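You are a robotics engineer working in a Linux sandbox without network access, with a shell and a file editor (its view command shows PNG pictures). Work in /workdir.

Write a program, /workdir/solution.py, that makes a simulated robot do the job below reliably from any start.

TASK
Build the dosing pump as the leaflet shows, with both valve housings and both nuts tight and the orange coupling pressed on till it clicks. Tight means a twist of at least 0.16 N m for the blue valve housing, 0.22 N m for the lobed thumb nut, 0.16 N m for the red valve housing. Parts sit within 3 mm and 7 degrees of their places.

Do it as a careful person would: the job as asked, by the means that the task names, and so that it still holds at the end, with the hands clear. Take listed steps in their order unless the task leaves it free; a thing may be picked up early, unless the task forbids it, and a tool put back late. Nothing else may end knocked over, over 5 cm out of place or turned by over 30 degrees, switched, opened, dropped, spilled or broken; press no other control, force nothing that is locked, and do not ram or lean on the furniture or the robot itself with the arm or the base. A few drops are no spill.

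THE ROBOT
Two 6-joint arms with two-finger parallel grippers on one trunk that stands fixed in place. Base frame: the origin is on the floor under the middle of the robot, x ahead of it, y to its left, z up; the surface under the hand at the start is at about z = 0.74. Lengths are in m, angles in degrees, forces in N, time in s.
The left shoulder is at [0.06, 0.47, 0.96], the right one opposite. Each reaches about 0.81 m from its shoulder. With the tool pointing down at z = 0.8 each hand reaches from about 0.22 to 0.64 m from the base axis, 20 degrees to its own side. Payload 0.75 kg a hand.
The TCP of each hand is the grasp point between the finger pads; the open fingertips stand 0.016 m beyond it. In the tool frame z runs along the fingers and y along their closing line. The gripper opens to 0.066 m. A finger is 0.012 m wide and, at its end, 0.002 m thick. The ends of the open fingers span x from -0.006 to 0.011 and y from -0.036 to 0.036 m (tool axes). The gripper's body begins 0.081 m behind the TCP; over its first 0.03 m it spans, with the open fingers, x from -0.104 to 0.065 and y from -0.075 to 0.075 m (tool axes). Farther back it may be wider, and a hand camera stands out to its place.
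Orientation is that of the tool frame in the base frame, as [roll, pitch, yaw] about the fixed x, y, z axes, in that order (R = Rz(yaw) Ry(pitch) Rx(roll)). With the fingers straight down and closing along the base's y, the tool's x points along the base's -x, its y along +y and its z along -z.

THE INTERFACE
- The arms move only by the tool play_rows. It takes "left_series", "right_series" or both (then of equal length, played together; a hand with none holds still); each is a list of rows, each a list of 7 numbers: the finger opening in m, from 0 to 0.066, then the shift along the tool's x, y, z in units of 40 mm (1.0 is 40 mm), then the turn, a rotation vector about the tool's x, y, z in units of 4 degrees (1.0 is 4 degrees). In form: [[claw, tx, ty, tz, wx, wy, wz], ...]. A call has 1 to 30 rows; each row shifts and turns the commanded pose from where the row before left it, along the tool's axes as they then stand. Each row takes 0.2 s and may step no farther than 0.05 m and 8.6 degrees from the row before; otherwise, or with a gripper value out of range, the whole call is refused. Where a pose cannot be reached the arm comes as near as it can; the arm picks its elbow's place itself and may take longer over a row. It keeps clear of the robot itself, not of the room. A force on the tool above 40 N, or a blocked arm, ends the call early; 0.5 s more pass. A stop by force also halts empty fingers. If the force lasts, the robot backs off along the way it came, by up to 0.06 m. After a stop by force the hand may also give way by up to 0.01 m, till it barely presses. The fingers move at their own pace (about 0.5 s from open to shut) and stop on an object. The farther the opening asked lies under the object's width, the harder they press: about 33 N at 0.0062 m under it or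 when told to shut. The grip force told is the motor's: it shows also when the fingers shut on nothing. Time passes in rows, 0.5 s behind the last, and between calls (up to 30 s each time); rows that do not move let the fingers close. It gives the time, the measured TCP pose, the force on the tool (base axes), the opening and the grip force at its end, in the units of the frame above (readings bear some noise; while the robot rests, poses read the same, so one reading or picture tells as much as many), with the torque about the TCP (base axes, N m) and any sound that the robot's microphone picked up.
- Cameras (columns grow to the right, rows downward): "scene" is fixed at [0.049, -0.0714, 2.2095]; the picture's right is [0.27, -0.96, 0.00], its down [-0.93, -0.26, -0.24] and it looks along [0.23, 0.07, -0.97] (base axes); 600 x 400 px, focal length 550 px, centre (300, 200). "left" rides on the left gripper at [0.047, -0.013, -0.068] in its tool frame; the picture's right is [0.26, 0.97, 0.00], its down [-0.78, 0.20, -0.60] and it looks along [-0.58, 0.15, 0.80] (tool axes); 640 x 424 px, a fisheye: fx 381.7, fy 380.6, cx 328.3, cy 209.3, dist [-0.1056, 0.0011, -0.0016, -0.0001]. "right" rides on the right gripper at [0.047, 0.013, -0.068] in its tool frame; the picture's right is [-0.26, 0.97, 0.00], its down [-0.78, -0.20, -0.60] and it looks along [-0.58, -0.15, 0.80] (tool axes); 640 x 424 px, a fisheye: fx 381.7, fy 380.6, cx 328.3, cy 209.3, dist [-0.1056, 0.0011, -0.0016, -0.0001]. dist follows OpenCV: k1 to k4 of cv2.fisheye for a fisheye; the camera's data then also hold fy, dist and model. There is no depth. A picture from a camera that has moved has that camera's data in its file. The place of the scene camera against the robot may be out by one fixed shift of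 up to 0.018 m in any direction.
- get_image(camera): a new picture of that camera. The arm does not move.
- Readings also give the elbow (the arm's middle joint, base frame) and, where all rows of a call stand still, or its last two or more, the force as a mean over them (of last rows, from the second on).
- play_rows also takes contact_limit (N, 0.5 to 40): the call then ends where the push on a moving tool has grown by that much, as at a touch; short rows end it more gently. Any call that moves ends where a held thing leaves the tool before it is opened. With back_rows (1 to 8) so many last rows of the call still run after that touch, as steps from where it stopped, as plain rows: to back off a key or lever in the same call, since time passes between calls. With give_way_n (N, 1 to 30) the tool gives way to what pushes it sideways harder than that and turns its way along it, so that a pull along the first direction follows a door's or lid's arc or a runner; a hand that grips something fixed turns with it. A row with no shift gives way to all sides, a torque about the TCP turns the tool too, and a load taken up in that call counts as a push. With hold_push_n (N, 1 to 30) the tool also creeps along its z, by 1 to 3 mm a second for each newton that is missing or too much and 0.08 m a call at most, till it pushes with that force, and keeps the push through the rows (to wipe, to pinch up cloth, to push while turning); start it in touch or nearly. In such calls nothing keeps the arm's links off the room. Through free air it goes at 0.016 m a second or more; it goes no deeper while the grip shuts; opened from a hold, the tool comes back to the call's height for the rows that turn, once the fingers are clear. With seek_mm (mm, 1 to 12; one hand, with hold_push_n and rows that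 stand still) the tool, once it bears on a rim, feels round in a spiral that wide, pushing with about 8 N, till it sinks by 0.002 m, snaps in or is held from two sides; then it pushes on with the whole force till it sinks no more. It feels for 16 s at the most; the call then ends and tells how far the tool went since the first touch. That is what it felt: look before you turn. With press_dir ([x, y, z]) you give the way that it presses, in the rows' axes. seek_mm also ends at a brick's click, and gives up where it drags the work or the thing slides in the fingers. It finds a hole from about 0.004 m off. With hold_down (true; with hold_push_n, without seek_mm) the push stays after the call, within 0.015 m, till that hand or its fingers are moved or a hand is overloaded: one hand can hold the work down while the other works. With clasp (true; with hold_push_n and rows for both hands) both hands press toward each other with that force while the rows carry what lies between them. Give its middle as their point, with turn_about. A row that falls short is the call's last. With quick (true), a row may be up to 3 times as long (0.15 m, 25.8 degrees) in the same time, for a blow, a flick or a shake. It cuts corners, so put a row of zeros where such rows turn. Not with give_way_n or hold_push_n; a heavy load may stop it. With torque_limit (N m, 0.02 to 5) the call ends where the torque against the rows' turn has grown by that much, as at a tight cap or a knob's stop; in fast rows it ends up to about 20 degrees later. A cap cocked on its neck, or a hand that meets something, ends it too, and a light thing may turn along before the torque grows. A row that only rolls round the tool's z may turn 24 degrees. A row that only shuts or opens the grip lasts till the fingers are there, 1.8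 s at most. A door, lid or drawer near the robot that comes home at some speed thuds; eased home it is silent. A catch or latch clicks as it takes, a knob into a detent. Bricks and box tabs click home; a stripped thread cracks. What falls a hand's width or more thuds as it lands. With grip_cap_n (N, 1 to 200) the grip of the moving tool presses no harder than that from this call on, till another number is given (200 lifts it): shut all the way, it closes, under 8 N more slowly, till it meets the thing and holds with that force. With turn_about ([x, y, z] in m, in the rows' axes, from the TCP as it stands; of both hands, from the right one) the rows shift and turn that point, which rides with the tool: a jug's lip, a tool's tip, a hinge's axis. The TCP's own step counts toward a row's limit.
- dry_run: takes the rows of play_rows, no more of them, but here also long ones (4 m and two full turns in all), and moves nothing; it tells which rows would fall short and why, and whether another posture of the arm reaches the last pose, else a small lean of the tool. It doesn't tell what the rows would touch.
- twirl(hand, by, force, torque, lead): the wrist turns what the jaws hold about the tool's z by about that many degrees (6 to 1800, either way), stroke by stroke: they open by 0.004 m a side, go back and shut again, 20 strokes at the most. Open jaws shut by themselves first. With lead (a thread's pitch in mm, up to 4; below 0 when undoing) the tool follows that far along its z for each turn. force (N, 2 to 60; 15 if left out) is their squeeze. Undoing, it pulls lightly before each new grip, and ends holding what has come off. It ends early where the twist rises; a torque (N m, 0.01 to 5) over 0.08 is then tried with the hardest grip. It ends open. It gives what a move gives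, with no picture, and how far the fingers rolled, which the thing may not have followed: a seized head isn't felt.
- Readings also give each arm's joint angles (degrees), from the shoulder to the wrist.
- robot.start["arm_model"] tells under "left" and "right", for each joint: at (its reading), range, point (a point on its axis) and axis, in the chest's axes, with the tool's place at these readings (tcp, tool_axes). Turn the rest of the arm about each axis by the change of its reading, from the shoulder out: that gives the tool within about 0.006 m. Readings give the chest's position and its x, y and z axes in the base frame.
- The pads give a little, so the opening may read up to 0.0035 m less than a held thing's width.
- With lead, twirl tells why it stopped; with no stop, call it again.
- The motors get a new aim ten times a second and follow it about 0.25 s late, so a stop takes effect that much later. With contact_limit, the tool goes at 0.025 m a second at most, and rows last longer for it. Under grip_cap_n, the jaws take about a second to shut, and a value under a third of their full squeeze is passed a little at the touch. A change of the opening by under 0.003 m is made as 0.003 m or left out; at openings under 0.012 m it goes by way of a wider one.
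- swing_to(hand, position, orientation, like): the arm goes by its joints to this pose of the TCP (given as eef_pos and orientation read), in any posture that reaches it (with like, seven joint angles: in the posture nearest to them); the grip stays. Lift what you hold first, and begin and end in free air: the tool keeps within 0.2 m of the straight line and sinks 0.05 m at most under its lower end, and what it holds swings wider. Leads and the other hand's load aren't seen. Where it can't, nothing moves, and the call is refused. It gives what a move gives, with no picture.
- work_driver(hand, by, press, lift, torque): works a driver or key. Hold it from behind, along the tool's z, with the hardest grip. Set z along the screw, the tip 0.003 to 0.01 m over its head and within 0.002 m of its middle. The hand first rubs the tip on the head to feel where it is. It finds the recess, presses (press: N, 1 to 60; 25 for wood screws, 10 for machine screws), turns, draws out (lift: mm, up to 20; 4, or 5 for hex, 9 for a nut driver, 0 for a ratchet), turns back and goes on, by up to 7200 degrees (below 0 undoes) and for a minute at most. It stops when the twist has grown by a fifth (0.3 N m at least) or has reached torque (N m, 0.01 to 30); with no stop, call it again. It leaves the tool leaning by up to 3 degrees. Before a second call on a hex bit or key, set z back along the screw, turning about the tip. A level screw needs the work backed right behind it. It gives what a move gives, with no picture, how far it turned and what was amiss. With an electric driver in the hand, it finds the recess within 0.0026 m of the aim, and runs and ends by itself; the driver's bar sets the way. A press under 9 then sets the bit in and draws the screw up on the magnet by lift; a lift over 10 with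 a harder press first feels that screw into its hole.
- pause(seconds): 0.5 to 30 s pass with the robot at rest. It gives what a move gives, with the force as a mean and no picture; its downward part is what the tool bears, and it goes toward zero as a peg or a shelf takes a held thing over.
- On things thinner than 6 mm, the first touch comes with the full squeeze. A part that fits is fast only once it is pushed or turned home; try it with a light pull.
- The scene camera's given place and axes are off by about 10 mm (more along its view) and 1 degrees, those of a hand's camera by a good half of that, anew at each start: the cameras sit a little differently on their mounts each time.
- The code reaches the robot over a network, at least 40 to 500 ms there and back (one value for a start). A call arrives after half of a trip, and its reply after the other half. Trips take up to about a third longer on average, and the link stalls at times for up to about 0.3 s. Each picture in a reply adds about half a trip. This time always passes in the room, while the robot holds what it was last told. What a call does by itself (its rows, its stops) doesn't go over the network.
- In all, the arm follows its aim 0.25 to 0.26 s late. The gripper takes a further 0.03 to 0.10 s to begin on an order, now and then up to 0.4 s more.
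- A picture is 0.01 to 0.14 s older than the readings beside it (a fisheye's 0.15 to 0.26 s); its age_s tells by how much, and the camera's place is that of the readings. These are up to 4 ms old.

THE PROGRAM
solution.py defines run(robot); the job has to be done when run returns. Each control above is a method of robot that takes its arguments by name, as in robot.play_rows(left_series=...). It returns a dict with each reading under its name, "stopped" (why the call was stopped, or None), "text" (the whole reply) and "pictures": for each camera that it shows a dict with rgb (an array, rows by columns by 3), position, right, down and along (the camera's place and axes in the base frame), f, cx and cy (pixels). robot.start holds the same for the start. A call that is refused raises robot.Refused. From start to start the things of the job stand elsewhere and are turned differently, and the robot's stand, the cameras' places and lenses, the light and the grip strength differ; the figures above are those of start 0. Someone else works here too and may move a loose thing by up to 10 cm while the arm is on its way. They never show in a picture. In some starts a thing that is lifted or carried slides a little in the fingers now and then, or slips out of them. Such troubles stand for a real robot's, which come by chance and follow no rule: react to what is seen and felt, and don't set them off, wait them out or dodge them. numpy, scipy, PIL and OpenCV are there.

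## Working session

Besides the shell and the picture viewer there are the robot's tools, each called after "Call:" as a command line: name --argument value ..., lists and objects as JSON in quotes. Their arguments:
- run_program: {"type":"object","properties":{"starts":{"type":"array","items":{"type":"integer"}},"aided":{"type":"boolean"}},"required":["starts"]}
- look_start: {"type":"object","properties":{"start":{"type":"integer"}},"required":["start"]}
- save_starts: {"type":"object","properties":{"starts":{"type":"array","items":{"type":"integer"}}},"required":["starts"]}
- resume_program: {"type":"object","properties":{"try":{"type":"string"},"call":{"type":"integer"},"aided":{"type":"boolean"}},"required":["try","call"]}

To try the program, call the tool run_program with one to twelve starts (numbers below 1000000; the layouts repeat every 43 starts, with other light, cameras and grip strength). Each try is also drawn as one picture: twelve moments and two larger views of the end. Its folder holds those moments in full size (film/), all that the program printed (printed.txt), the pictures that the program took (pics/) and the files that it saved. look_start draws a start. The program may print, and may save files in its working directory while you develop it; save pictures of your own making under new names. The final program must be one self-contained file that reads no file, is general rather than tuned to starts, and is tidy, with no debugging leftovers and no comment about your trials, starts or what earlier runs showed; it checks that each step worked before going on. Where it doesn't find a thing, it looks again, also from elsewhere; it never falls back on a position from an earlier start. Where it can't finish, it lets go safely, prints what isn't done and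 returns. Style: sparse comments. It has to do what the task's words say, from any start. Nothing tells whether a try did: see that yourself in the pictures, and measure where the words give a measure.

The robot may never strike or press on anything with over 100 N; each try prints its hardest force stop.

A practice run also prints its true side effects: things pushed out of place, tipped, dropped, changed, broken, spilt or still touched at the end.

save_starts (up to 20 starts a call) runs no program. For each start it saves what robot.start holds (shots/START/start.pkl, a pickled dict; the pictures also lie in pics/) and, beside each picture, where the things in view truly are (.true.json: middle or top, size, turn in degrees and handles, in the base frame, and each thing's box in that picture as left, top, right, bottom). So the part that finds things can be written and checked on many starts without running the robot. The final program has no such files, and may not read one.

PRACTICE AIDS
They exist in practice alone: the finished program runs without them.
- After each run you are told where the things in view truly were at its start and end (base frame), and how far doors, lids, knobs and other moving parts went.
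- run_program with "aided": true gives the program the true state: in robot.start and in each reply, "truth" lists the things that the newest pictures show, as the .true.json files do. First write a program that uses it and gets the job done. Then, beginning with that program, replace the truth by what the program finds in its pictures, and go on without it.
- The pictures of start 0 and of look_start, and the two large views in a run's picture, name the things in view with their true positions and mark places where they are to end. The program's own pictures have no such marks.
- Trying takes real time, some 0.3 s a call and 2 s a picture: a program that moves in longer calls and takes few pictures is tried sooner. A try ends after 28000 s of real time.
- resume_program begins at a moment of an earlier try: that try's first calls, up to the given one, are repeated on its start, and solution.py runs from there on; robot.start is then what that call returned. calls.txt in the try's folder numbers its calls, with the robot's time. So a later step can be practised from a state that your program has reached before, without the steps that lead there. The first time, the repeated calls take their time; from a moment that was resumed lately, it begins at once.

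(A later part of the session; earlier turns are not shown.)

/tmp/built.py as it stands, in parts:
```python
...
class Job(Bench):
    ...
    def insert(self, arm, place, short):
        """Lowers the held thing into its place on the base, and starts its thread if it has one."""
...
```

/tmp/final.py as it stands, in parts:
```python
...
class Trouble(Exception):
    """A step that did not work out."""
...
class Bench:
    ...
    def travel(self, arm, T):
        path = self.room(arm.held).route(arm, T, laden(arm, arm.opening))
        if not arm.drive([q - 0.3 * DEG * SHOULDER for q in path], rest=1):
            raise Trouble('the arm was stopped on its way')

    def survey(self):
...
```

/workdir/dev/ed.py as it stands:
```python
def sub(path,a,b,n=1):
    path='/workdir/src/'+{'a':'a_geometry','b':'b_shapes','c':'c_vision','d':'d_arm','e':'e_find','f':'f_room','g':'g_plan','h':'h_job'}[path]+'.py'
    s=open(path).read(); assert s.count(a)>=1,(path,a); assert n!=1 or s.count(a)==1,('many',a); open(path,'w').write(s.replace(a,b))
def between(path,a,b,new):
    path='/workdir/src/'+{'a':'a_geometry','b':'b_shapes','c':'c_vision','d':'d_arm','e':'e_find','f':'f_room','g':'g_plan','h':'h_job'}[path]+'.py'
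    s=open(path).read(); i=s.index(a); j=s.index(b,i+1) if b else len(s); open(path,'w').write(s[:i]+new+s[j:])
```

```bash
cd /workdir/dev; python3 - <<'E'
from ed import *
sub('h',"""                raise Trouble('the arm was stopped on its way')
""","""                raise Trouble(f"the arm was stopped on its way ({arm.reply['stopped'] or 'out of reach'})")
""")
E
cd ..; python3 dev/final.py; python3 -m py_compile solution.py && diff sol_070.py solution.py; cp solution.py sol_072.py; cp -r src src_072
```

```text
unused in outline {'step', 'eye'}
2540 lines
910a911
> LEAST_SCORE = 0.3
1099a1101,1117
> def allot(likenesses, known):
>     """Those likenesses that agree best all told, with no place taken twice and no kind there too often."""
>     def in_turn(order):
>         taken = []
>         for body in order:
>             if sum(b.kind == body.kind for b in (*known, *taken)) < STOCK[body.kind][0] and rivals[body].isdisjoint(taken):
>                 taken.append(body)
>         return sorted(taken, key=lambda body: -body.score)
> 
>     ranked = sorted(likenesses, key=lambda body: -body.score)
>     rivals = {body: {other for other in ranked if not apart(body, other)} for body in ranked}
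>     chosen = []
>     for first in ranked:
>         chosen = max(chosen, in_turn([first] + chosen + ranked), key=lambda bodies: sum(b.score - LEAST_SCORE for b in bodies))
>     return chosen
> 
> 
1106c1124
<             if len(tried) > 12 or any(length(body.middle - p) < 6 for p in tried):
---
>             if len(tried) > (24 if kind == 'piston' else 12) or any(length(body.middle - p) < 6 for p in tried):
1112,1122c1130,1138
<                 found.append((agreement(views, body), body))
<     chosen = []
<     for score, body in sorted(found, key=lambda f: -f[0]):
<         body.score = score
<         others = list(known) + chosen
<         free = body.middle[0] > 185 if ground is None else ground[cell(body.middle)] < TABLE + 10
<         misled = sum(b.kind == body.kind and b.score > score - 0.15 and not apart(b, body) for b in missed) > 1
<         if (score > 0.3 and free and not misled and sum(b.kind == body.kind for b in others) < STOCK[body.kind][0]
<                 and all(apart(body, other) for other in others)):
<             chosen.append(body)
<     return chosen
---
>                 body.score = agreement(views, body)
>                 if kind == 'piston':
>                     # Its shiny rod may take on the mat's colour, but keeps its edges.
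>                     body.score = max(body.score, (body.score + refine(views, body, known)) / 2)
>                 free = body.middle[0] > 185 if ground is None else ground[cell(body.middle)] < TABLE + 10
>                 misled = sum(b.kind == kind and b.score > body.score - 0.15 and not apart(b, body) for b in missed) > 1
>                 if body.score > LEAST_SCORE and free and not misled and all(apart(body, other) for other in known):
>                     found.append(body)
>     return allot(found, known)
1682c1698
<                 raise Trouble('the arm was stopped on its way')
---
>                 raise Trouble(f"the arm was stopped on its way ({arm.reply['stopped'] or 'out of reach'})")
```

Call:
run_program --starts '[1289,1294,1297,1299,1303,1306,1309,1312,1317,1323,1327,1331]'

```text
start 1289: the program ran to its end; ended at 1946 s after 1389 calls; force stops 0; side effects: none; picture: runs/072_start1289/film.png
truly, at the start (base frame, m): valve seat middle [0.549, -0.268, 0.75], turned 48.0 degrees; valve ball middle [0.336, 0.05, 0.748], turned -83.0 degrees; ball cage middle [0.239, -0.082, 0.751], turned 165.0 degrees; brass spacer middle [0.508, -0.414, 0.745], turned 63.0 degrees; valve seat middle [0.333, 0.255, 0.75], turned 57.0 degrees; valve ball middle [0.494, -0.309, 0.748], turned -18.0 degrees; ball cage middle [0.409, 0.072, 0.751], turned -102.0 degrees; brass spacer middle [0.295, -0.152, 0.745], turned 13.0 degrees; barrel seal middle [0.505, -0.038, 0.744], turned -22.0 degrees; pump barrel middle [0.567, 0.091, 0.777], turned 45.0 degrees; pump piston middle [0.422, -0.613, 0.805], turned -24.0 degrees; rod gland middle [0.273, -0.603, 0.757], turned -59.0 degrees; pump yoke middle [0.308, -0.362, 0.745], turned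 -173.0 degrees; stroke sleeve middle [0.494, -0.592, 0.751], turned 63.0 degrees; blue valve housing middle [0.267, 0.092, 0.765], turned -5.0 degrees; lobed thumb nut middle [0.303, -0.269, 0.752], turned 146.0 degrees
truly, at the end (base frame, m): brass spacer middle [0.422, -0.204, 0.873], turned 100.0 degrees; brass spacer middle [0.423, -0.3, 0.874], turned -31.0 degrees; barrel seal middle [0.423, -0.253, 0.772], turned 158.0 degrees; pump barrel middle [0.422, -0.252, 0.813], turned 32.0 degrees; pump piston middle [0.422, -0.253, 0.847], turned 27.0 degrees; rod gland middle [0.422, -0.252, 0.859], turned 54.0 degrees; pump yoke middle [0.423, -0.252, 0.863], turned -89.0 degrees; stroke sleeve middle [0.422, -0.253, 0.887], turned 100.0 degrees; blue valve housing middle [0.42, -0.15, 0.794], turned 93.0 degrees; lobed thumb nut middle [0.422, -0.204, 0.89], turned -11.0 degrees; red valve housing middle [0.425, -0.354, 0.803], turned -34.0 degrees; lobed thumb nut middle [0.424, -0.3, 0.891], turned 72.0 degrees; rod coupling middle [0.422, -0.253, 0.915], turned -177.0 degrees; pump block middle [0.423, -0.252, 0.814], turned -89.0 degrees
Done: seat.
Done: ball.
Done: cage.
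Done: blue housing.
Done: red housing.
Done: seal.
Done: barrel.
Done: piston.
Done: gland.
Done: yoke.
Done: spacer.
Done: nut.
Done: sleeve.
Done: coupling.
The pump is built.

start 1294: the program ran to its end; ended at 2344 s after 1387 calls; force stops 0; side effects: none; picture: runs/072_start1294/film.png
truly, at the start (base frame, m): valve seat middle [0.586, 0.367, 0.75], turned -140.0 degrees; valve ball middle [0.567, 0.092, 0.748], turned -174.0 degrees; ball cage middle [0.402, 0.003, 0.751], turned -35.0 degrees; brass spacer middle [0.418, -0.36, 0.745], turned -75.0 degrees; valve seat middle [0.506, 0.229, 0.75], turned 93.0 degrees; valve ball middle [0.278, 0.159, 0.748], turned -85.0 degrees; ball cage middle [0.438, 0.445, 0.751], turned 6.0 degrees; brass spacer middle [0.437, -0.467, 0.745], turned 32.0 degrees; barrel seal middle [0.615, 0.246, 0.744], turned -37.0 degrees; pump barrel middle [0.309, 0.432, 0.777], turned 22.0 degrees; pump piston middle [0.545, -0.154, 0.805], turned 10.0 degrees; rod gland middle [0.573, -0.247, 0.757], turned 97.0 degrees; pump yoke middle [0.314, -0.336, 0.745], turned 66.0 degrees; stroke sleeve middle [0.543, -0.469, 0.751], turned -159.0 degrees; blue valve housing middle [0.336, 0.049, 0.765], turned -8.0 degrees; lobed thumb nut middle [0.331, -0.22, 0.752], turned 180.0 degrees
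truly, at the end (base frame, m): brass spacer middle [0.423, 0.041, 0.745], turned -140.0 degrees; brass spacer middle [0.477, -0.05, 0.87], turned 110.0 degrees; barrel seal middle [0.478, -0.001, 0.772], turned -66.0 degrees; pump barrel middle [0.478, -0.001, 0.813], turned 132.0 degrees; pump piston middle [0.478, -0.001, 0.848], turned 0.0 degrees; rod gland middle [0.478, -0.001, 0.86], turned 133.0 degrees; pump yoke middle [0.478, -0.001, 0.866], turned -91.0 degrees; stroke sleeve middle [0.478, -0.001, 0.888], turned -75.0 degrees; blue valve housing middle [0.48, 0.101, 0.794], turned 16.0 degrees; lobed thumb nut middle [0.479, 0.047, 0.891], turned -56.0 degrees; red valve housing middle [0.475, -0.103, 0.803], turned -73.0 degrees; lobed thumb nut middle [0.477, -0.049, 0.888], turned 0.0 degrees; rod coupling middle [0.477, -0.001, 0.915], turned 7.0 degrees; ball rest middle [0.445, 0.225, 0.744], turned -90.0 degrees
Done: seat.
Done: ball.
Done: cage.
Done: blue housing.
Done: red housing.
Done: seal.
Done: barrel.
Done: piston.
Done: gland.
Done: yoke.
Done: spacer.
Done: nut.
Done: sleeve.
Done: coupling.
The pump is built.

start 1297: the program ran to its end; ended at 2290 s after 1487 calls; force stops 2, the hardest at 42 N; side effects: none; picture: runs/072_start1297/film.png
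truly, at the start (base frame, m): valve seat middle [0.314, 0.424, 0.75], turned -123.0 degrees; valve ball middle [0.492, 0.406, 0.748], turned -3.0 degrees; ball cage middle [0.295, 0.006, 0.751], turned -88.0 degrees; brass spacer middle [0.518, -0.362, 0.745], turned -75.0 degrees; valve seat middle [0.395, 0.033, 0.75], turned -69.0 degrees; valve ball middle [0.57, -0.007, 0.748], turned 75.0 degrees; ball cage middle [0.381, 0.167, 0.751], turned 108.0 degrees; brass spacer middle [0.432, -0.177, 0.745], turned 156.0 degrees; barrel seal middle [0.635, 0.118, 0.744], turned -74.0 degrees; pump barrel middle [0.437, 0.397, 0.777], turned -22.0 degrees; pump piston middle [0.402, -0.04, 0.805], turned -163.0 degrees; rod gland middle [0.568, -0.485, 0.757], turned -155.0 degrees; pump yoke middle [0.324, -0.285, 0.745], turned -112.0 degrees; stroke sleeve middle [0.518, -0.25, 0.751], turned 80.0 degrees; blue valve housing middle [0.587, 0.413, 0.765], turned 101.0 degrees; lobed thumb nut middle [0.362, -0.161, 0.752], turned 48.0 degrees
truly, at the end (base frame, m): brass spacer middle [0.456, -0.069, 0.874], turned -34.0 degrees; brass spacer middle [0.457, 0.026, 0.873], turned 66.0 degrees; barrel seal middle [0.457, -0.022, 0.772], turned -10.0 degrees; pump barrel middle [0.457, -0.021, 0.813], turned -48.0 degrees; pump piston middle [0.457, -0.021, 0.847], turned -160.0 degrees; rod gland middle [0.457, -0.021, 0.859], turned -107.0 degrees; pump yoke middle [0.457, -0.021, 0.863], turned 89.0 degrees; blue valve housing middle [0.459, 0.08, 0.794], turned 75.0 degrees; lobed thumb nut middle [0.458, 0.026, 0.89], turned -83.0 degrees; red valve housing middle [0.455, -0.124, 0.803], turned 143.0 degrees; lobed thumb nut middle [0.456, -0.07, 0.891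], turned 25.0 degrees; rod coupling middle [0.456, -0.022, 0.915], turned -115.0 degrees
Done: seat.
Done: ball.
Trouble: the cage is no longer there.
Done: cage.
Done: blue housing.
Done: red housing.
Done: seal.
Done: barrel.
Done: piston.
Done: gland.
Done: yoke.
Done: spacer.
Done: nut.
Done: sleeve.
Done: coupling.
The pump is built.

start 1299: the program ran to its end; ended at 2146 s after 1495 calls; force stops 0; side effects: none; picture: runs/072_start1299/film.png
truly, at the start (base frame, m): valve seat middle [0.576, -0.118, 0.75], turned -5.0 degrees; valve ball middle [0.567, 0.053, 0.748], turned 109.0 degrees; ball cage middle [0.545, -0.068, 0.751], turned -149.0 degrees; brass spacer middle [0.377, -0.336, 0.745], turned 144.0 degrees; valve seat middle [0.652, 0.169, 0.75], turned 138.0 degrees; valve ball middle [0.385, 0.054, 0.748], turned -37.0 degrees; ball cage middle [0.585, -0.198, 0.751], turned 165.0 degrees; brass spacer middle [0.504, -0.564, 0.745], turned 154.0 degrees; barrel seal middle [0.329, -0.168, 0.744], turned 74.0 degrees; pump barrel middle [0.534, 0.24, 0.777], turned -40.0 degrees; pump piston middle [0.333, -0.474, 0.805], turned 122.0 degrees; rod gland middle [0.645, -0.421, 0.757], turned 154.0 degrees; pump yoke middle [0.486, -0.422, 0.745], turned 19.0 degrees; stroke sleeve middle [0.329, -0.263, 0.751], turned -123.0 degrees; blue valve housing middle [0.468, 0.123, 0.765], turned -92.0 degrees; lobed thumb nut middle [0.721, -0.476, 0.752], turned 118.0 degrees
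truly, at the end (base frame, m): brass spacer middle [0.478, -0.249, 0.873], turned 173.0 degrees; brass spacer middle [0.479, -0.153, 0.874], turned -156.0 degrees; barrel seal middle [0.478, -0.2, 0.772], turned 120.0 degrees; pump barrel middle [0.479, -0.201, 0.813], turned -42.0 degrees; pump piston middle [0.479, -0.201, 0.848], turned 154.0 degrees; rod gland middle [0.479, -0.201, 0.859], turned 157.0 degrees; pump yoke middle [0.478, -0.201, 0.863], turned 90.0 degrees; stroke sleeve middle [0.479, -0.201, 0.887], turned -115.0 degrees; blue valve housing middle [0.478, -0.099, 0.794], turned -170.0 degrees; lobed thumb nut middle [0.478, -0.249, 0.89], turned 14.0 degrees; red valve housing middle [0.478, -0.303, 0.803], turned -36.0 degrees; lobed thumb nut middle [0.478, -0.153, 0.891], turned 1.0 degrees; rod coupling middle [0.479, -0.201, 0.915], turned 80.0 degrees
Done: seat.
Done: ball.
Trouble: the cage is no longer there.
Done: cage.
Done: blue housing.
Done: red housing.
Done: seal.
Done: barrel.
Done: piston.
Done: gland.
Done: yoke.
Done: spacer.
Done: nut.
Done: sleeve.
Done: coupling.
The pump is built.

start 1303: the program ran to its end; ended at 2730 s after 1840 calls; force stops 0; side effects: none; picture: runs/072_start1303/film.png
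truly, at the start (base frame, m): valve seat middle [0.465, 0.427, 0.75], turned -167.0 degrees; valve ball middle [0.386, 0.395, 0.748], turned 34.0 degrees; ball cage middle [0.252, 0.079, 0.751], turned 9.0 degrees; brass spacer middle [0.42, -0.28, 0.745], turned -16.0 degrees; valve seat middle [0.515, -0.124, 0.75], turned 116.0 degrees; valve ball middle [0.327, 0.16, 0.748], turned 39.0 degrees; ball cage middle [0.402, 0.303, 0.751], turned 122.0 degrees; brass spacer middle [0.348, 0.07, 0.745], turned -129.0 degrees; barrel seal middle [0.556, 0.304, 0.744], turned 94.0 degrees; pump barrel middle [0.576, 0.24, 0.777], turned 10.0 degrees; pump piston middle [0.524, -0.372, 0.805], turned 109.0 degrees; rod gland middle [0.329, -0.082, 0.757], turned -118.0 degrees; pump yoke middle [0.302, -0.188, 0.745], turned -159.0 degrees; stroke sleeve middle [0.43, -0.365, 0.751], turned 64.0 degrees; blue valve housing middle [0.304, 0.285, 0.765], turned 10.0 degrees; lobed thumb nut middle [0.556, -0.228, 0.752], turned -43.0 degrees
truly, at the end (base frame, m): brass spacer middle [0.432, -0.047, 0.874], turned 30.0 degrees; brass spacer middle [0.432, 0.049, 0.873], turned -104.0 degrees; barrel seal middle [0.432, 0.001, 0.772], turned -134.0 degrees; pump barrel middle [0.432, 0.001, 0.813], turned -37.0 degrees; pump piston middle [0.432, 0.0, 0.847], turned 135.0 degrees; rod gland middle [0.432, 0.0, 0.859], turned -105.0 degrees; pump yoke middle [0.431, 0.001, 0.863], turned -90.0 degrees; blue valve housing middle [0.432, 0.103, 0.794], turned 70.0 degrees; lobed thumb nut middle [0.432, 0.049, 0.89], turned -174.0 degrees; red valve housing middle [0.432, -0.101, 0.803], turned 22.0 degrees; lobed thumb nut middle [0.432, -0.047, 0.891], turned 50.0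 degrees; rod coupling middle [0.433, 0.0, 0.915], turned -81.0 degrees; ball rest middle [0.395, 0.225, 0.744], turned -90.0 degrees
Done: seat.
Done: ball.
Done: cage.
Done: blue housing.
Done: red housing.
Done: seal.
Done: barrel.
Trouble: the piston has slid in the fingers.
Trouble: the barrel is not in its place.
Trouble: no way to bring the barrel to its place.
Trouble: no way to bring the barrel to its place.
Trouble: no barrel is to be seen.
Done: piston.
Done: gland.
Done: yoke.
Done: spacer.
Done: nut.
Done: sleeve.
Done: coupling.
The pump is built. The barrel could not be made out in its place.

start 1306: the program ran to its end; ended at 2639 s after 1501 calls; force stops 0; side effects: none; picture: runs/072_start1306/film.png
truly, at the start (base frame, m): valve seat middle [0.247, 0.068, 0.75], turned -54.0 degrees; valve ball middle [0.311, -0.039, 0.748], turned 22.0 degrees; ball cage middle [0.312, -0.152, 0.751], turned 72.0 degrees; brass spacer middle [0.244, -0.074, 0.745], turned -143.0 degrees; valve seat middle [0.605, 0.208, 0.75], turned 64.0 degrees; valve ball middle [0.304, 0.285, 0.748], turned 139.0 degrees; ball cage middle [0.518, 0.149, 0.751], turned 104.0 degrees; brass spacer middle [0.476, -0.396, 0.745], turned -101.0 degrees; barrel seal middle [0.519, -0.009, 0.744], turned -32.0 degrees; pump barrel middle [0.487, 0.28, 0.777], turned 106.0 degrees; pump piston middle [0.27, -0.626, 0.805], turned 124.0 degrees; rod gland middle [0.412, -0.356, 0.757], turned -138.0 degrees; pump yoke middle [0.328, -0.371, 0.745], turned 93.0 degrees; stroke sleeve middle [0.253, -0.202, 0.751], turned 149.0 degrees; blue valve housing middle [0.303, 0.195, 0.765], turned 163.0 degrees; lobed thumb nut middle [0.606, -0.144,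 0.752], turned -75.0 degrees
truly, at the end (base frame, m): brass spacer middle [0.431, -0.198, 0.873], turned -72.0 degrees; barrel seal middle [0.431, -0.149, 0.772], turned -145.0 degrees; pump barrel middle [0.431, -0.15, 0.813], turned -70.0 degrees; pump piston middle [0.431, -0.15, 0.847], turned -174.0 degrees; rod gland middle [0.431, -0.15, 0.859], turned -126.0 degrees; pump yoke middle [0.431, -0.15, 0.863], turned 89.0 degrees; stroke sleeve middle [0.431, -0.15, 0.887], turned 40.0 degrees; blue valve housing middle [0.432, -0.048, 0.794], turned 75.0 degrees; lobed thumb nut middle [0.431, -0.198, 0.89], turned 158.0 degrees; red valve housing middle [0.43, -0.252, 0.803], turned 167.0 degrees; lobed thumb nut middle [0.431, -0.102, 0.891], turned 174.0 degrees; rod coupling middle [0.431, -0.15, 0.914], turned -29.0 degrees
Done: seat.
Done: ball.
Done: cage.
Done: blue housing.
Trouble: the red housing is no longer there.
Done: red housing.
Done: seal.
Trouble: the arm was stopped on its way (stopped in row 5 (left hand): the held thing left the tool; the commanded pose is now the measured one).
Done: barrel.
Trouble: the piston has slid in the fingers.
Done: piston.
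Done: gland.
Done: yoke.
Done: spacer.
Done: nut.
Done: sleeve.
Done: coupling.
The pump is built.

start 1309: the program ran to its end; ended at 2284 s after 1349 calls; force stops 0; side effects: none; picture: runs/072_start1309/film.png
truly, at the start (base frame, m): valve seat middle [0.376, 0.374, 0.75], turned 39.0 degrees; valve ball middle [0.447, -0.008, 0.748], turned -56.0 degrees; ball cage middle [0.467, 0.262, 0.751], turned 88.0 degrees; brass spacer middle [0.547, -0.249, 0.745], turned -95.0 degrees; valve seat middle [0.46, 0.195, 0.75], turned 41.0 degrees; valve ball middle [0.555, 0.09, 0.748], turned -118.0 degrees; ball cage middle [0.355, 0.319, 0.751], turned 117.0 degrees; brass spacer middle [0.385, -0.506, 0.745], turned -78.0 degrees; barrel seal middle [0.595, 0.347, 0.744], turned -129.0 degrees; pump barrel middle [0.247, 0.07, 0.777], turned -99.0 degrees; pump piston middle [0.458, 0.056, 0.805], turned 52.0 degrees; rod gland middle [0.287, -0.038, 0.757], turned 23.0 degrees; pump yoke middle [0.394, -0.284, 0.745], turned 165.0 degrees; stroke sleeve middle [0.207, -0.11, 0.751], turned -33.0 degrees; blue valve housing middle [0.219, 0.368, 0.765], turned 10.0 degrees; lobed thumb nut middle [0.28, -0.302, 0.752], turned 88.0 degrees
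truly, at the end (base frame, m): brass spacer middle [0.377, -0.005, 0.873], turned -74.0 degrees; barrel seal middle [0.376, -0.053, 0.772], turned -40.0 degrees; pump barrel middle [0.376, -0.053, 0.813], turned -88.0 degrees; pump piston middle [0.376, -0.053, 0.847], turned 31.0 degrees; rod gland middle [0.375, -0.053, 0.859], turned 20.0 degrees; pump yoke middle [0.375, -0.053, 0.863], turned -91.0 degrees; stroke sleeve middle [0.376, -0.053, 0.887], turned -106.0 degrees; blue valve housing middle [0.378, 0.049, 0.794], turned 128.0 degrees; lobed thumb nut middle [0.375, -0.101, 0.892], turned -41.0 degrees; red valve housing middle [0.374, -0.155, 0.803], turned 167.0 degrees; lobed thumb nut middle [0.377, -0.005, 0.89], turned -77.0 degrees; rod coupling middle [0.376, -0.053, 0.914], turned -81.0 degrees
Done: seat.
Done: ball.
Done: cage.
Done: blue housing.
Done: red housing.
Done: seal.
Done: barrel.
Done: piston.
Done: gland.
Done: yoke.
Done: spacer.
Done: nut.
Done: sleeve.
Done: coupling.
The pump is built.

start 1312: the program ran to its end; ended at 2043 s after 1373 calls; force stops 0; side effects: none; picture: runs/072_start1312/film.png
truly, at the start (base frame, m): valve seat middle [0.345, -0.111, 0.75], turned 35.0 degrees; valve ball middle [0.274, 0.098, 0.748], turned 38.0 degrees; ball cage middle [0.622, 0.21, 0.751], turned -91.0 degrees; brass spacer middle [0.295, -0.155, 0.745], turned -168.0 degrees; valve seat middle [0.417, 0.311, 0.75], turned 66.0 degrees; valve ball middle [0.373, 0.029, 0.748], turned -14.0 degrees; ball cage middle [0.305, 0.202, 0.751], turned 172.0 degrees; brass spacer middle [0.276, -0.064, 0.745], turned 64.0 degrees; barrel seal middle [0.523, 0.159, 0.744], turned 12.0 degrees; pump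 barrel middle [0.509, 0.401, 0.777], turned -123.0 degrees; pump piston middle [0.467, -0.425, 0.805], turned 128.0 degrees; rod gland middle [0.583, -0.255, 0.757], turned -98.0 degrees; pump yoke middle [0.32, -0.256, 0.745], turned 21.0 degrees; stroke sleeve middle [0.517, -0.169, 0.751], turned -90.0 degrees; blue valve housing middle [0.391, 0.393, 0.765], turned 47.0 degrees; lobed thumb nut middle [0.328, -0.4, 0.752], turned -5.0 degrees
truly, at the end (base frame, m): brass spacer middle [0.427, -0.004, 0.873], turned 89.0 degrees; barrel seal middle [0.425, -0.052, 0.772], turned 102.0 degrees; pump barrel middle [0.425, -0.052, 0.813], turned 155.0 degrees; pump piston middle [0.425, -0.052, 0.847], turned 174.0 degrees; rod gland middle [0.425, -0.052, 0.859], turned -101.0 degrees; pump yoke middle [0.426, -0.053, 0.863], turned 88.0 degrees; stroke sleeve middle [0.425, -0.052, 0.887], turned -143.0 degrees; blue valve housing middle [0.428, 0.05, 0.794], turned 10.0 degrees; lobed thumb nut middle [0.424, -0.1, 0.891], turned -124.0 degrees; red valve housing middle [0.422, -0.154, 0.803], turned 46.0 degrees; lobed thumb nut middle [0.427, -0.004, 0.89], turned 86.0 degrees; rod coupling middle [0.425, -0.052, 0.915], turned 25.0 degrees
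Done: seat.
Done: ball.
Done: cage.
Done: blue housing.
Done: red housing.
Done: seal.
Done: barrel.
Done: piston.
Done: gland.
Trouble: the arm was stopped on its way (stopped in row 1 (right hand): the held thing left the tool; the commanded pose is now the measured one).
Done: yoke.
Done: spacer.
Done: nut.
Done: sleeve.
Done: coupling.
The pump is built.

start 1317: the program ran to its end; ended at 2075 s after 1361 calls; force stops 0; side effects: none; picture: runs/072_start1317/film.png
truly, at the start (base frame, m): valve seat middle [0.292, -0.026, 0.75], turned 29.0 degrees; ball cage middle [0.495, -0.074, 0.751], turned 93.0 degrees; brass spacer middle [0.545, -0.623, 0.745], turned 65.0 degrees; valve seat middle [0.363, 0.107, 0.75], turned -59.0 degrees; valve ball middle [0.509, 0.015, 0.748], turned 150.0 degrees; ball cage middle [0.447, 0.061, 0.751], turned -66.0 degrees; brass spacer middle [0.265, -0.246, 0.745], turned 101.0 degrees; barrel seal middle [0.529, -0.189, 0.744], turned 104.0 degrees; pump barrel middle [0.294, 0.156, 0.777], turned 175.0 degrees; pump piston middle [0.326, -0.222, 0.805], turned -46.0 degrees; rod gland middle [0.545, -0.528, 0.757], turned -26.0 degrees; pump yoke middle [0.314, -0.348, 0.745], turned 70.0 degrees; stroke sleeve middle [0.444, -0.572, 0.751], turned 92.0 degrees; blue valve housing middle [0.623, 0.014, 0.765], turned 71.0 degrees; lobed thumb nut middle [0.501, -0.45, 0.752], turned -147.0 degrees; red valve housing middle [0.317, -0.122, 0.761], turned 16.0 degrees
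truly, at the end (base frame, m): valve ball middle [0.428, -0.353, 0.796], turned 171.0 degrees; ball cage middle [0.428, -0.354, 0.801], turned 76.0 degrees; brass spacer middle [0.425, -0.203, 0.873], turned 99.0 degrees; valve seat middle [0.428, -0.353, 0.783], turned -31.0 degrees; brass spacer middle [0.426, -0.299, 0.874], turned 63.0 degrees; barrel seal middle [0.426, -0.252, 0.772], turned -142.0 degrees; pump barrel middle [0.426, -0.252, 0.813], turned 17.0 degrees; pump piston middle [0.426, -0.251, 0.847], turned -58.0 degrees; rod gland middle [0.426, -0.251, 0.859], turned 12.0 degrees; pump yoke middle [0.426, -0.251, 0.863], turned 91.0 degrees; stroke sleeve middle [0.427, -0.251, 0.887], turned 121.0 degrees; blue valve housing middle [0.424, -0.15, 0.794], turned 68.0 degrees; lobed thumb nut middle [0.427, -0.3, 0.891], turned 89.0 degrees; red valve housing middle [0.428, -0.354, 0.803], turned -23.0 degrees; lobed thumb nut middle [0.425, -0.204, 0.89], turned -38.0 degrees; rod coupling middle [0.427, -0.252, 0.915], turned 95.0 degrees
Done: seat.
Done: ball.
Done: cage.
Done: blue housing.
Done: red housing.
Done: seal.
Done: barrel.
Done: piston.
Done: gland.
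Done: yoke.
Done: spacer.
Done: nut.
Done: sleeve.
Done: coupling.
The pump is built.

start 1323: the program ran to its end; ended at 1914 s after 1264 calls; force stops 0; side effects: none; picture: runs/072_start1323/film.png
truly, at the start (base frame, m): valve seat middle [0.462, 0.051, 0.75], turned -179.0 degrees; valve ball middle [0.293, 0.067, 0.748], turned 129.0 degrees; ball cage middle [0.241, 0.243, 0.751], turned 97.0 degrees; brass spacer middle [0.476, -0.477, 0.745], turned -84.0 degrees; valve seat middle [0.307, -0.184, 0.75], turned 54.0 degrees; valve ball middle [0.568, -0.193, 0.748], turned 92.0 degrees; ball cage middle [0.55, -0.073, 0.751], turned 27.0 degrees; brass spacer middle [0.501, -0.343, 0.745], turned -118.0 degrees; barrel seal middle [0.465, 0.271, 0.744], turned -94.0 degrees; pump barrel middle [0.358, -0.016, 0.777], turned -90.0 degrees; pump piston middle [0.495, -0.539, 0.805], turned 32.0 degrees; rod gland middle [0.35, -0.512, 0.757], turned 58.0 degrees; pump yoke middle [0.299, -0.405, 0.745], turned 44.0 degrees; stroke sleeve middle [0.299, -0.121, 0.751], turned 165.0 degrees; blue valve housing middle [0.438, 0.206, 0.765], turned -12.0 degrees; lobed thumb nut middle [0.256, -0.291, 0.752], turned 142.0 degrees
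truly, at the end (base frame, m): brass spacer middle [0.426, -0.104, 0.874], turned -12.0 degrees; brass spacer middle [0.426, -0.2, 0.873], turned -144.0 degrees; barrel seal middle [0.425, -0.152, 0.772], turned 139.0 degrees; pump barrel middle [0.425, -0.152, 0.813], turned -16.0 degrees; pump piston middle [0.425, -0.152, 0.847], turned 94.0 degrees; rod gland middle [0.425, -0.152, 0.859], turned 131.0 degrees; pump yoke middle [0.425, -0.153, 0.863], turned 90.0 degrees; stroke sleeve middle [0.425, -0.152, 0.887], turned -171.0 degrees; blue valve housing middle [0.425, -0.05, 0.794], turned -38.0 degrees; lobed thumb nut middle [0.426, -0.2, 0.89], turned 45.0 degrees; red valve housing middle [0.426, -0.254, 0.803], turned 37.0 degrees; lobed thumb nut middle [0.425, -0.104, 0.891], turned 115.0 degrees; rod coupling middle [0.426, -0.152, 0.915], turned 62.0 degrees
Done: seat.
Done: ball.
Done: cage.
Done: blue housing.
Trouble: the arm was stopped on its way (stopped in row 7 (left hand): the held thing left the tool; the commanded pose is now the measured one).
Done: red housing.
Done: seal.
Done: barrel.
Done: piston.
Done: gland.
Done: yoke.
Done: spacer.
Done: nut.
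Done: sleeve.
Done: coupling.
The pump is built.

start 1327: the program ran to its end; ended at 2431 s after 1356 calls; force stops 0; side effects: none; picture: runs/072_start1327/film.png
truly, at the start (base frame, m): valve seat middle [0.315, 0.064, 0.75], turned 62.0 degrees; valve ball middle [0.509, 0.254, 0.748], turned -91.0 degrees; ball cage middle [0.28, 0.117, 0.751], turned 112.0 degrees; brass spacer middle [0.399, -0.472, 0.745], turned -139.0 degrees; valve seat middle [0.628, -0.091, 0.75], turned -30.0 degrees; valve ball middle [0.517, -0.074, 0.748], turned -123.0 degrees; ball cage middle [0.244, 0.302, 0.751], turned 21.0 degrees; brass spacer middle [0.328, -0.138, 0.745], turned 135.0 degrees; barrel seal middle [0.366, 0.283, 0.744], turned 12.0 degrees; pump barrel middle [0.321, 0.357, 0.777], turned 10.0 degrees; pump piston middle [0.567, -0.255, 0.805], turned -136.0 degrees; rod gland middle [0.487, -0.276, 0.757], turned 161.0 degrees; pump yoke middle [0.379, -0.391, 0.745], turned 4.0 degrees; stroke sleeve middle [0.273, -0.087, 0.751], turned 165.0 degrees; blue valve housing middle [0.602, 0.134, 0.765], turned 95.0 degrees; lobed thumb nut middle [0.582, -0.348, 0.752], turned -138.0 degrees
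truly, at the end (base frame, m): brass spacer middle [0.424, -0.1, 0.874], turned -80.0 degrees; brass spacer middle [0.427, -0.005, 0.873], turned 140.0 degrees; barrel seal middle [0.426, -0.053, 0.772], turned -74.0 degrees; pump barrel middle [0.426, -0.053, 0.813], turned -145.0 degrees; pump piston middle [0.425, -0.052, 0.847], turned -115.0 degrees; rod gland middle [0.425, -0.052, 0.859], turned 169.0 degrees; pump yoke middle [0.425, -0.052, 0.863], turned 88.0 degrees; stroke sleeve middle [0.425, -0.052, 0.887], turned 31.0 degrees; blue valve housing middle [0.429, 0.049, 0.794], turned 100.0 degrees; lobed thumb nut middle [0.427, -0.005, 0.89], turned 90.0 degrees; red valve housing middle [0.423, -0.155, 0.803], turned 45.0 degrees; lobed thumb nut middle [0.425, -0.101, 0.892], turned 138.0 degrees; rod coupling middle [0.425, -0.053, 0.915], turned 52.0 degrees
Trouble: the seat is no longer there.
Done: seat.
Done: ball.
Done: cage.
Done: blue housing.
Done: red housing.
Done: seal.
Done: barrel.
Done: piston.
Done: gland.
Done: yoke.
Done: spacer.
Done: nut.
Done: sleeve.
Done: coupling.
The pump is built.

start 1331: the program ran to its end; ended at 2081 s after 1446 calls; force stops 0; side effects: none; picture: runs/072_start1331/film.png
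truly, at the start (base frame, m): valve seat middle [0.493, 0.126, 0.75], turned -96.0 degrees; valve ball middle [0.547, 0.012, 0.748], turned 142.0 degrees; ball cage middle [0.348, 0.105, 0.751], turned 161.0 degrees; brass spacer middle [0.638, -0.348, 0.745], turned -37.0 degrees; valve seat middle [0.305, 0.291, 0.75], turned 106.0 degrees; valve ball middle [0.543, 0.131, 0.748], turned -105.0 degrees; ball cage middle [0.4, 0.047, 0.751], turned 121.0 degrees; brass spacer middle [0.397, -0.081, 0.745], turned -54.0 degrees; barrel seal middle [0.66, 0.338, 0.744], turned 139.0 degrees; pump barrel middle [0.344, 0.197, 0.777], turned -123.0 degrees; pump piston middle [0.6, -0.116, 0.805], turned 13.0 degrees; rod gland middle [0.317, -0.216, 0.757], turned -86.0 degrees; pump yoke middle [0.503, -0.28, 0.745], turned -111.0 degrees; stroke sleeve middle [0.381, -0.13, 0.751], turned 20.0 degrees; blue valve housing middle [0.45, 0.325, 0.765], turned -176.0 degrees; lobed thumb nut middle [0.621, -0.216, 0.752], turned -168.0 degrees
truly, at the end (base frame, m): brass spacer middle [0.45, -0.113, 0.874], turned -3.0 degrees; brass spacer middle [0.452, -0.018, 0.873], turned -102.0 degrees; barrel seal middle [0.451, -0.066, 0.772], turned -163.0 degrees; pump barrel middle [0.451, -0.065, 0.813], turned -55.0 degrees; pump piston middle [0.451, -0.065, 0.847], turned 25.0 degrees; rod gland middle [0.451, -0.065, 0.859], turned -88.0 degrees; pump yoke middle [0.451, -0.065, 0.863], turned -91.0 degrees; stroke sleeve middle [0.451, -0.065, 0.887], turned 137.0 degrees; blue valve housing middle [0.454, 0.036, 0.794], turned 171.0 degrees; lobed thumb nut middle [0.453, -0.018, 0.89], turned 24.0 degrees; red valve housing middle [0.449, -0.168, 0.803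], turned 135.0 degrees; lobed thumb nut middle [0.45, -0.114, 0.891], turned 79.0 degrees; rod coupling middle [0.451, -0.066, 0.915], turned -123.0 degrees
Done: seat.
Done: ball.
Done: cage.
Done: blue housing.
Done: red housing.
Done: seal.
Done: barrel.
Done: piston.
Done: gland.
Done: yoke.
Done: spacer.
Done: nut.
Done: sleeve.
Done: coupling.
The pump is built.
```

```bash
cd /workdir; python3 - <<'E'
import glob,cv2,os,numpy as np
key=lambda p:int(os.path.basename(p).split('_')[0])
ims=[]
for s in (1289,1294,1297,1299,1303,1306,1309,1312,1317,1323,1327,1331):
    f=sorted(glob.glob(f'runs/072_start{s}/film/*.png'))[-1]
    f=sorted(glob.glob(f'runs/072_start{s}/pics/*t.png'),key=key)[-1]; im=cv2.imread(f)[:260,100:560].copy(); cv2.putText(im,str(s),(8,250),0,0.9,(0,0,255),2); ims.append(im)
cv2.imwrite('/tmp/b.png',np.vstack([np.hstack(ims[i:i+3]) for i in range(0,12,3)]))
import sys; sys.path.insert(0,'dev')
P=sorted(glob.glob('runs/072_start1294/pics/*t.png'),key=key); print(len(P))
sel=P[-78:-30]; ims=[]
for f in sel:
    im=cv2.resize(cv2.imread(f),(240,159),interpolation=cv2.INTER_AREA); cv2.putText(im,os.path.basename(f)[:-4],(4,152),0,0.5,(0,255,255),1); ims.append(im)
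cv2.imwrite('/tmp/a.png',np.vstack([np.hstack(ims[i:i+6]) for i in range(0,48,6)]))
E
```

```text
217
```

View /tmp/b.png

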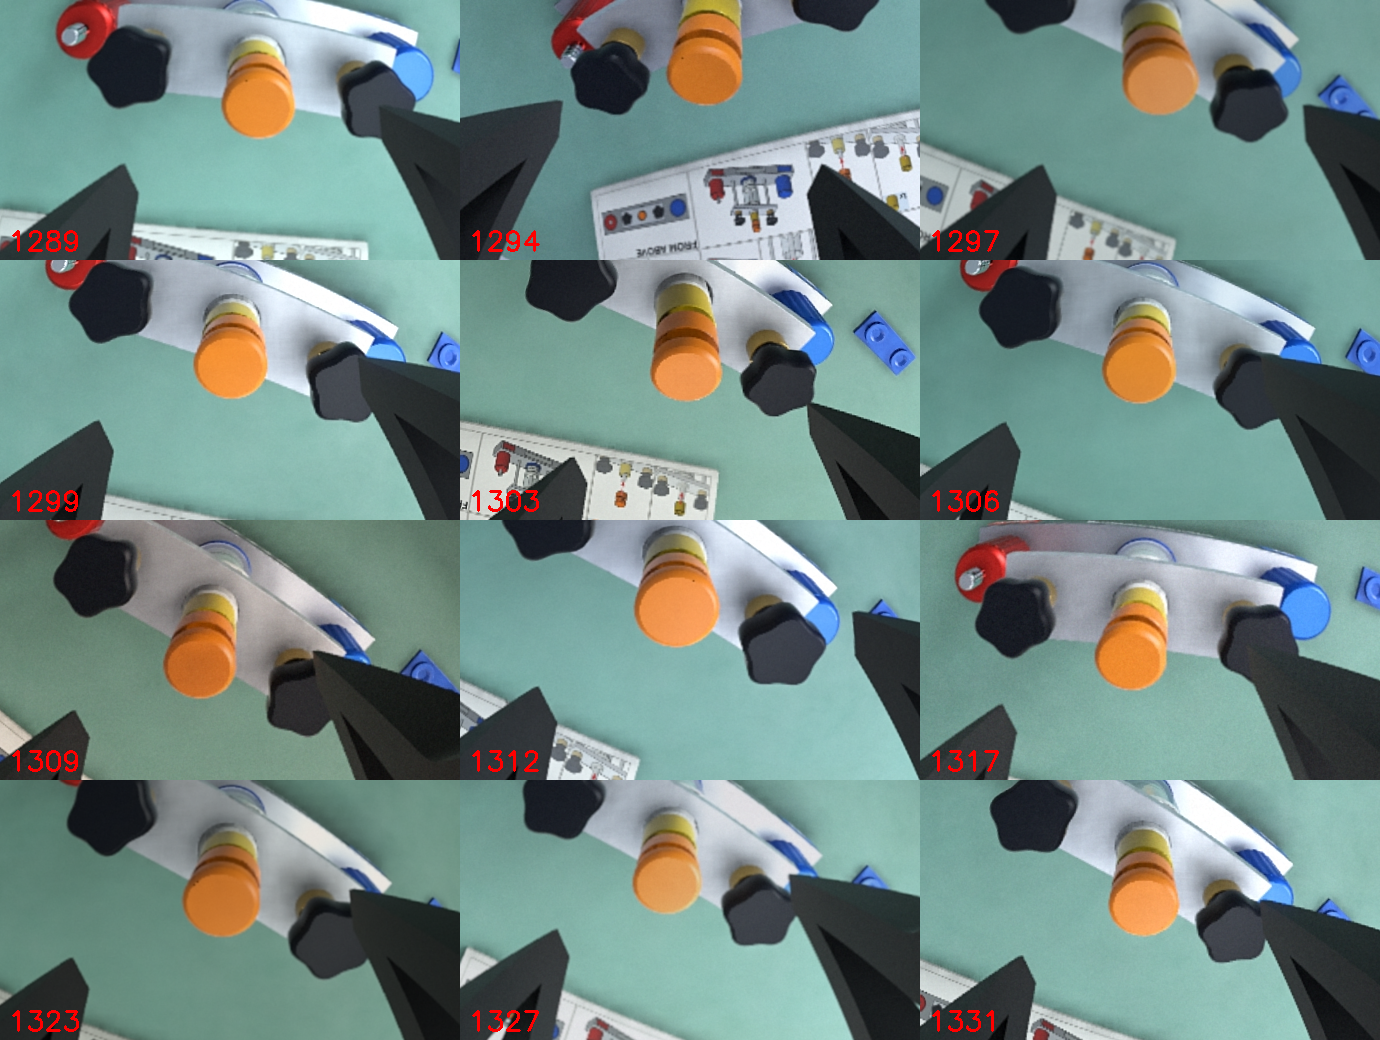

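View /tmp/a.png

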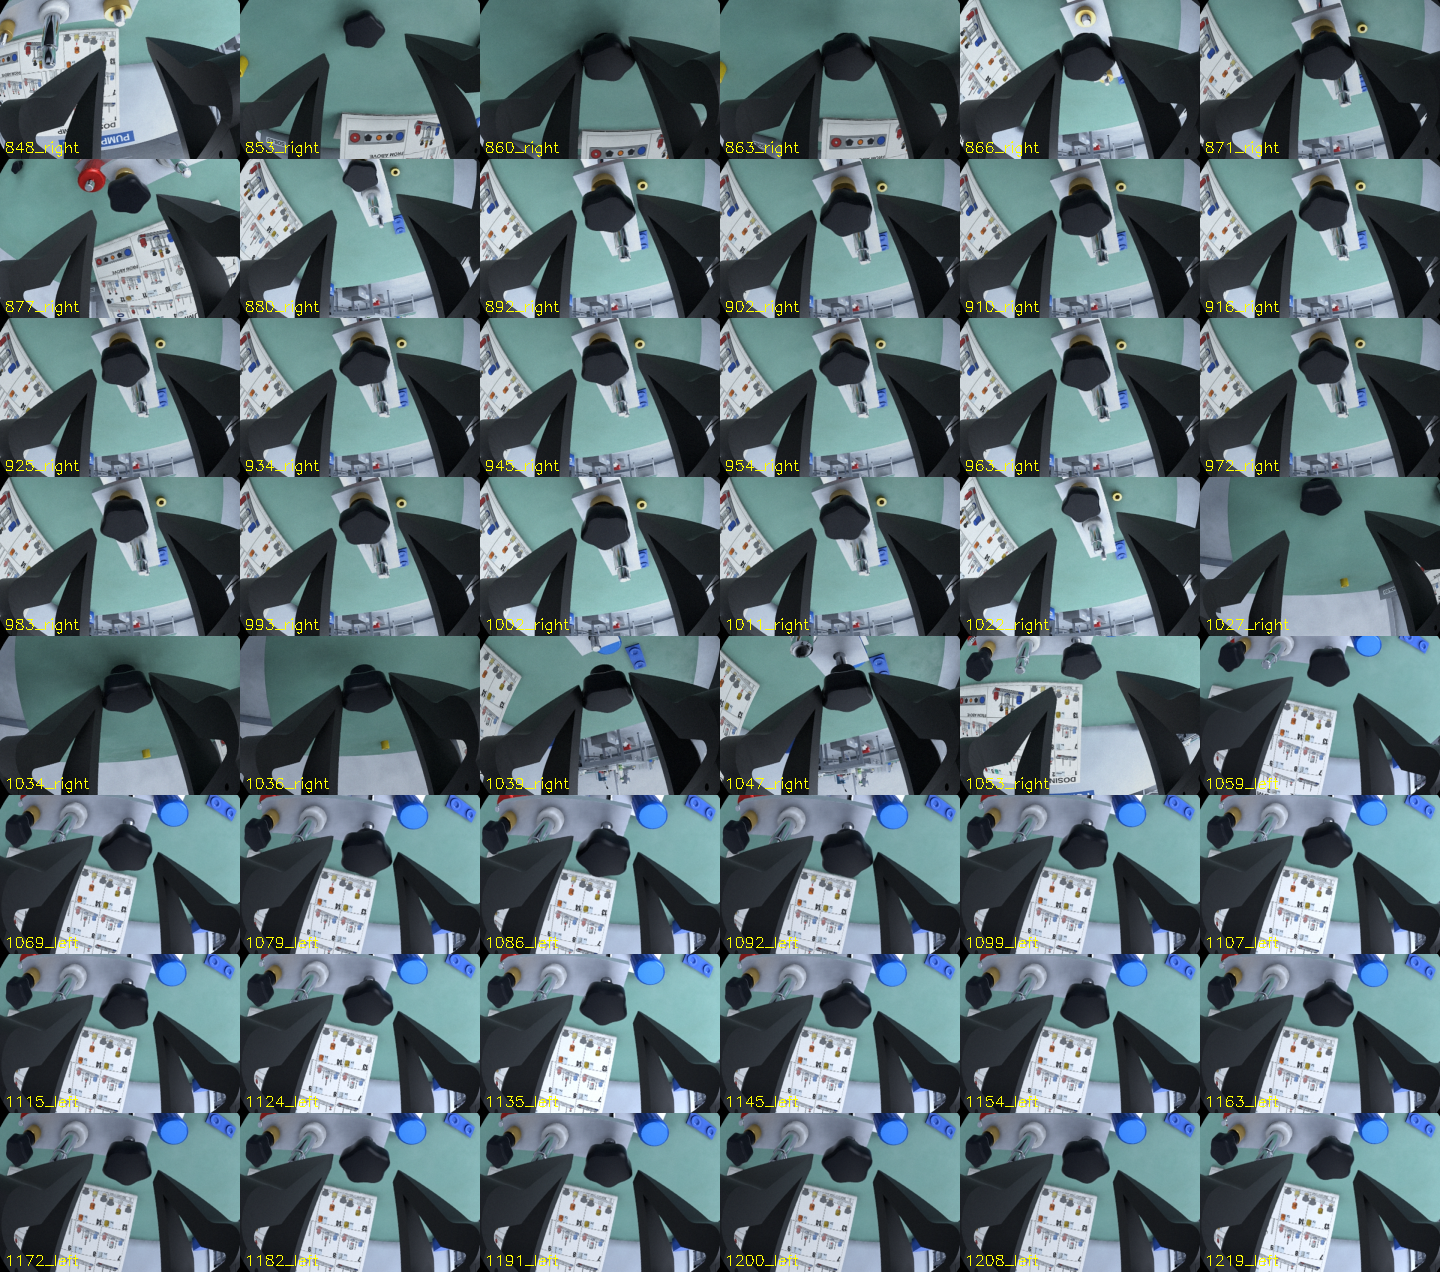

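```bash
cd /workdir; python3 - <<'E'
import glob,cv2,os,numpy as np
key=lambda p:int(os.path.basename(p).split('_')[0])
P=sorted(glob.glob('runs/072_start1294/pics/*t.png'),key=key)
sel=[p for p in P if 795<=key(p)<=871]; print([key(p) for p in sel]); sel=[p for p in sel if key(p) not in (853,860,863)][-8:]+[p for p in P if key(p)==1039]
ims=[]
for f in sel:
    im=cv2.imread(f)[:330,60:600].copy(); cv2.putText(im,os.path.basename(f)[:-4],(4,322),0,0.7,(0,255,255),2); ims.append(im)
cv2.imwrite('/tmp/a.png',np.vstack([np.hstack(ims[i:i+3]) for i in range(0,9,3)]))
E
grep -n "'spacer'\|ROD_TOP\|'nut':" src/b_shapes.py
```

```text
[797, 804, 806, 809, 817, 822, 826, 832, 835, 838, 843, 848, 853, 860, 863, 866, 871]
95:PORT_Y, ROD_Y, DECK, PORT_TOP, BOSS_TOP, ROD_TOP, WEB_Y = 102.4, 48.1, 27.0, 40.3, 42.0, 149.3, 37.0
100:                  + [Prism(ring(3.8, s * ROD_Y, n=16), DECK, ROD_TOP, 1) for s in (1, -1)],
116:    'spacer': turned((10.1, 0, 11.3), bores=(4.6, 4.6)),
117:    'nut': Shape([Prism(ring(8.6), 0, 12.5), Prism(ring(15.3, lobes=1.4), 12.5, 24, 0.5)], [at_height(ring(4.5), 0)]),
```

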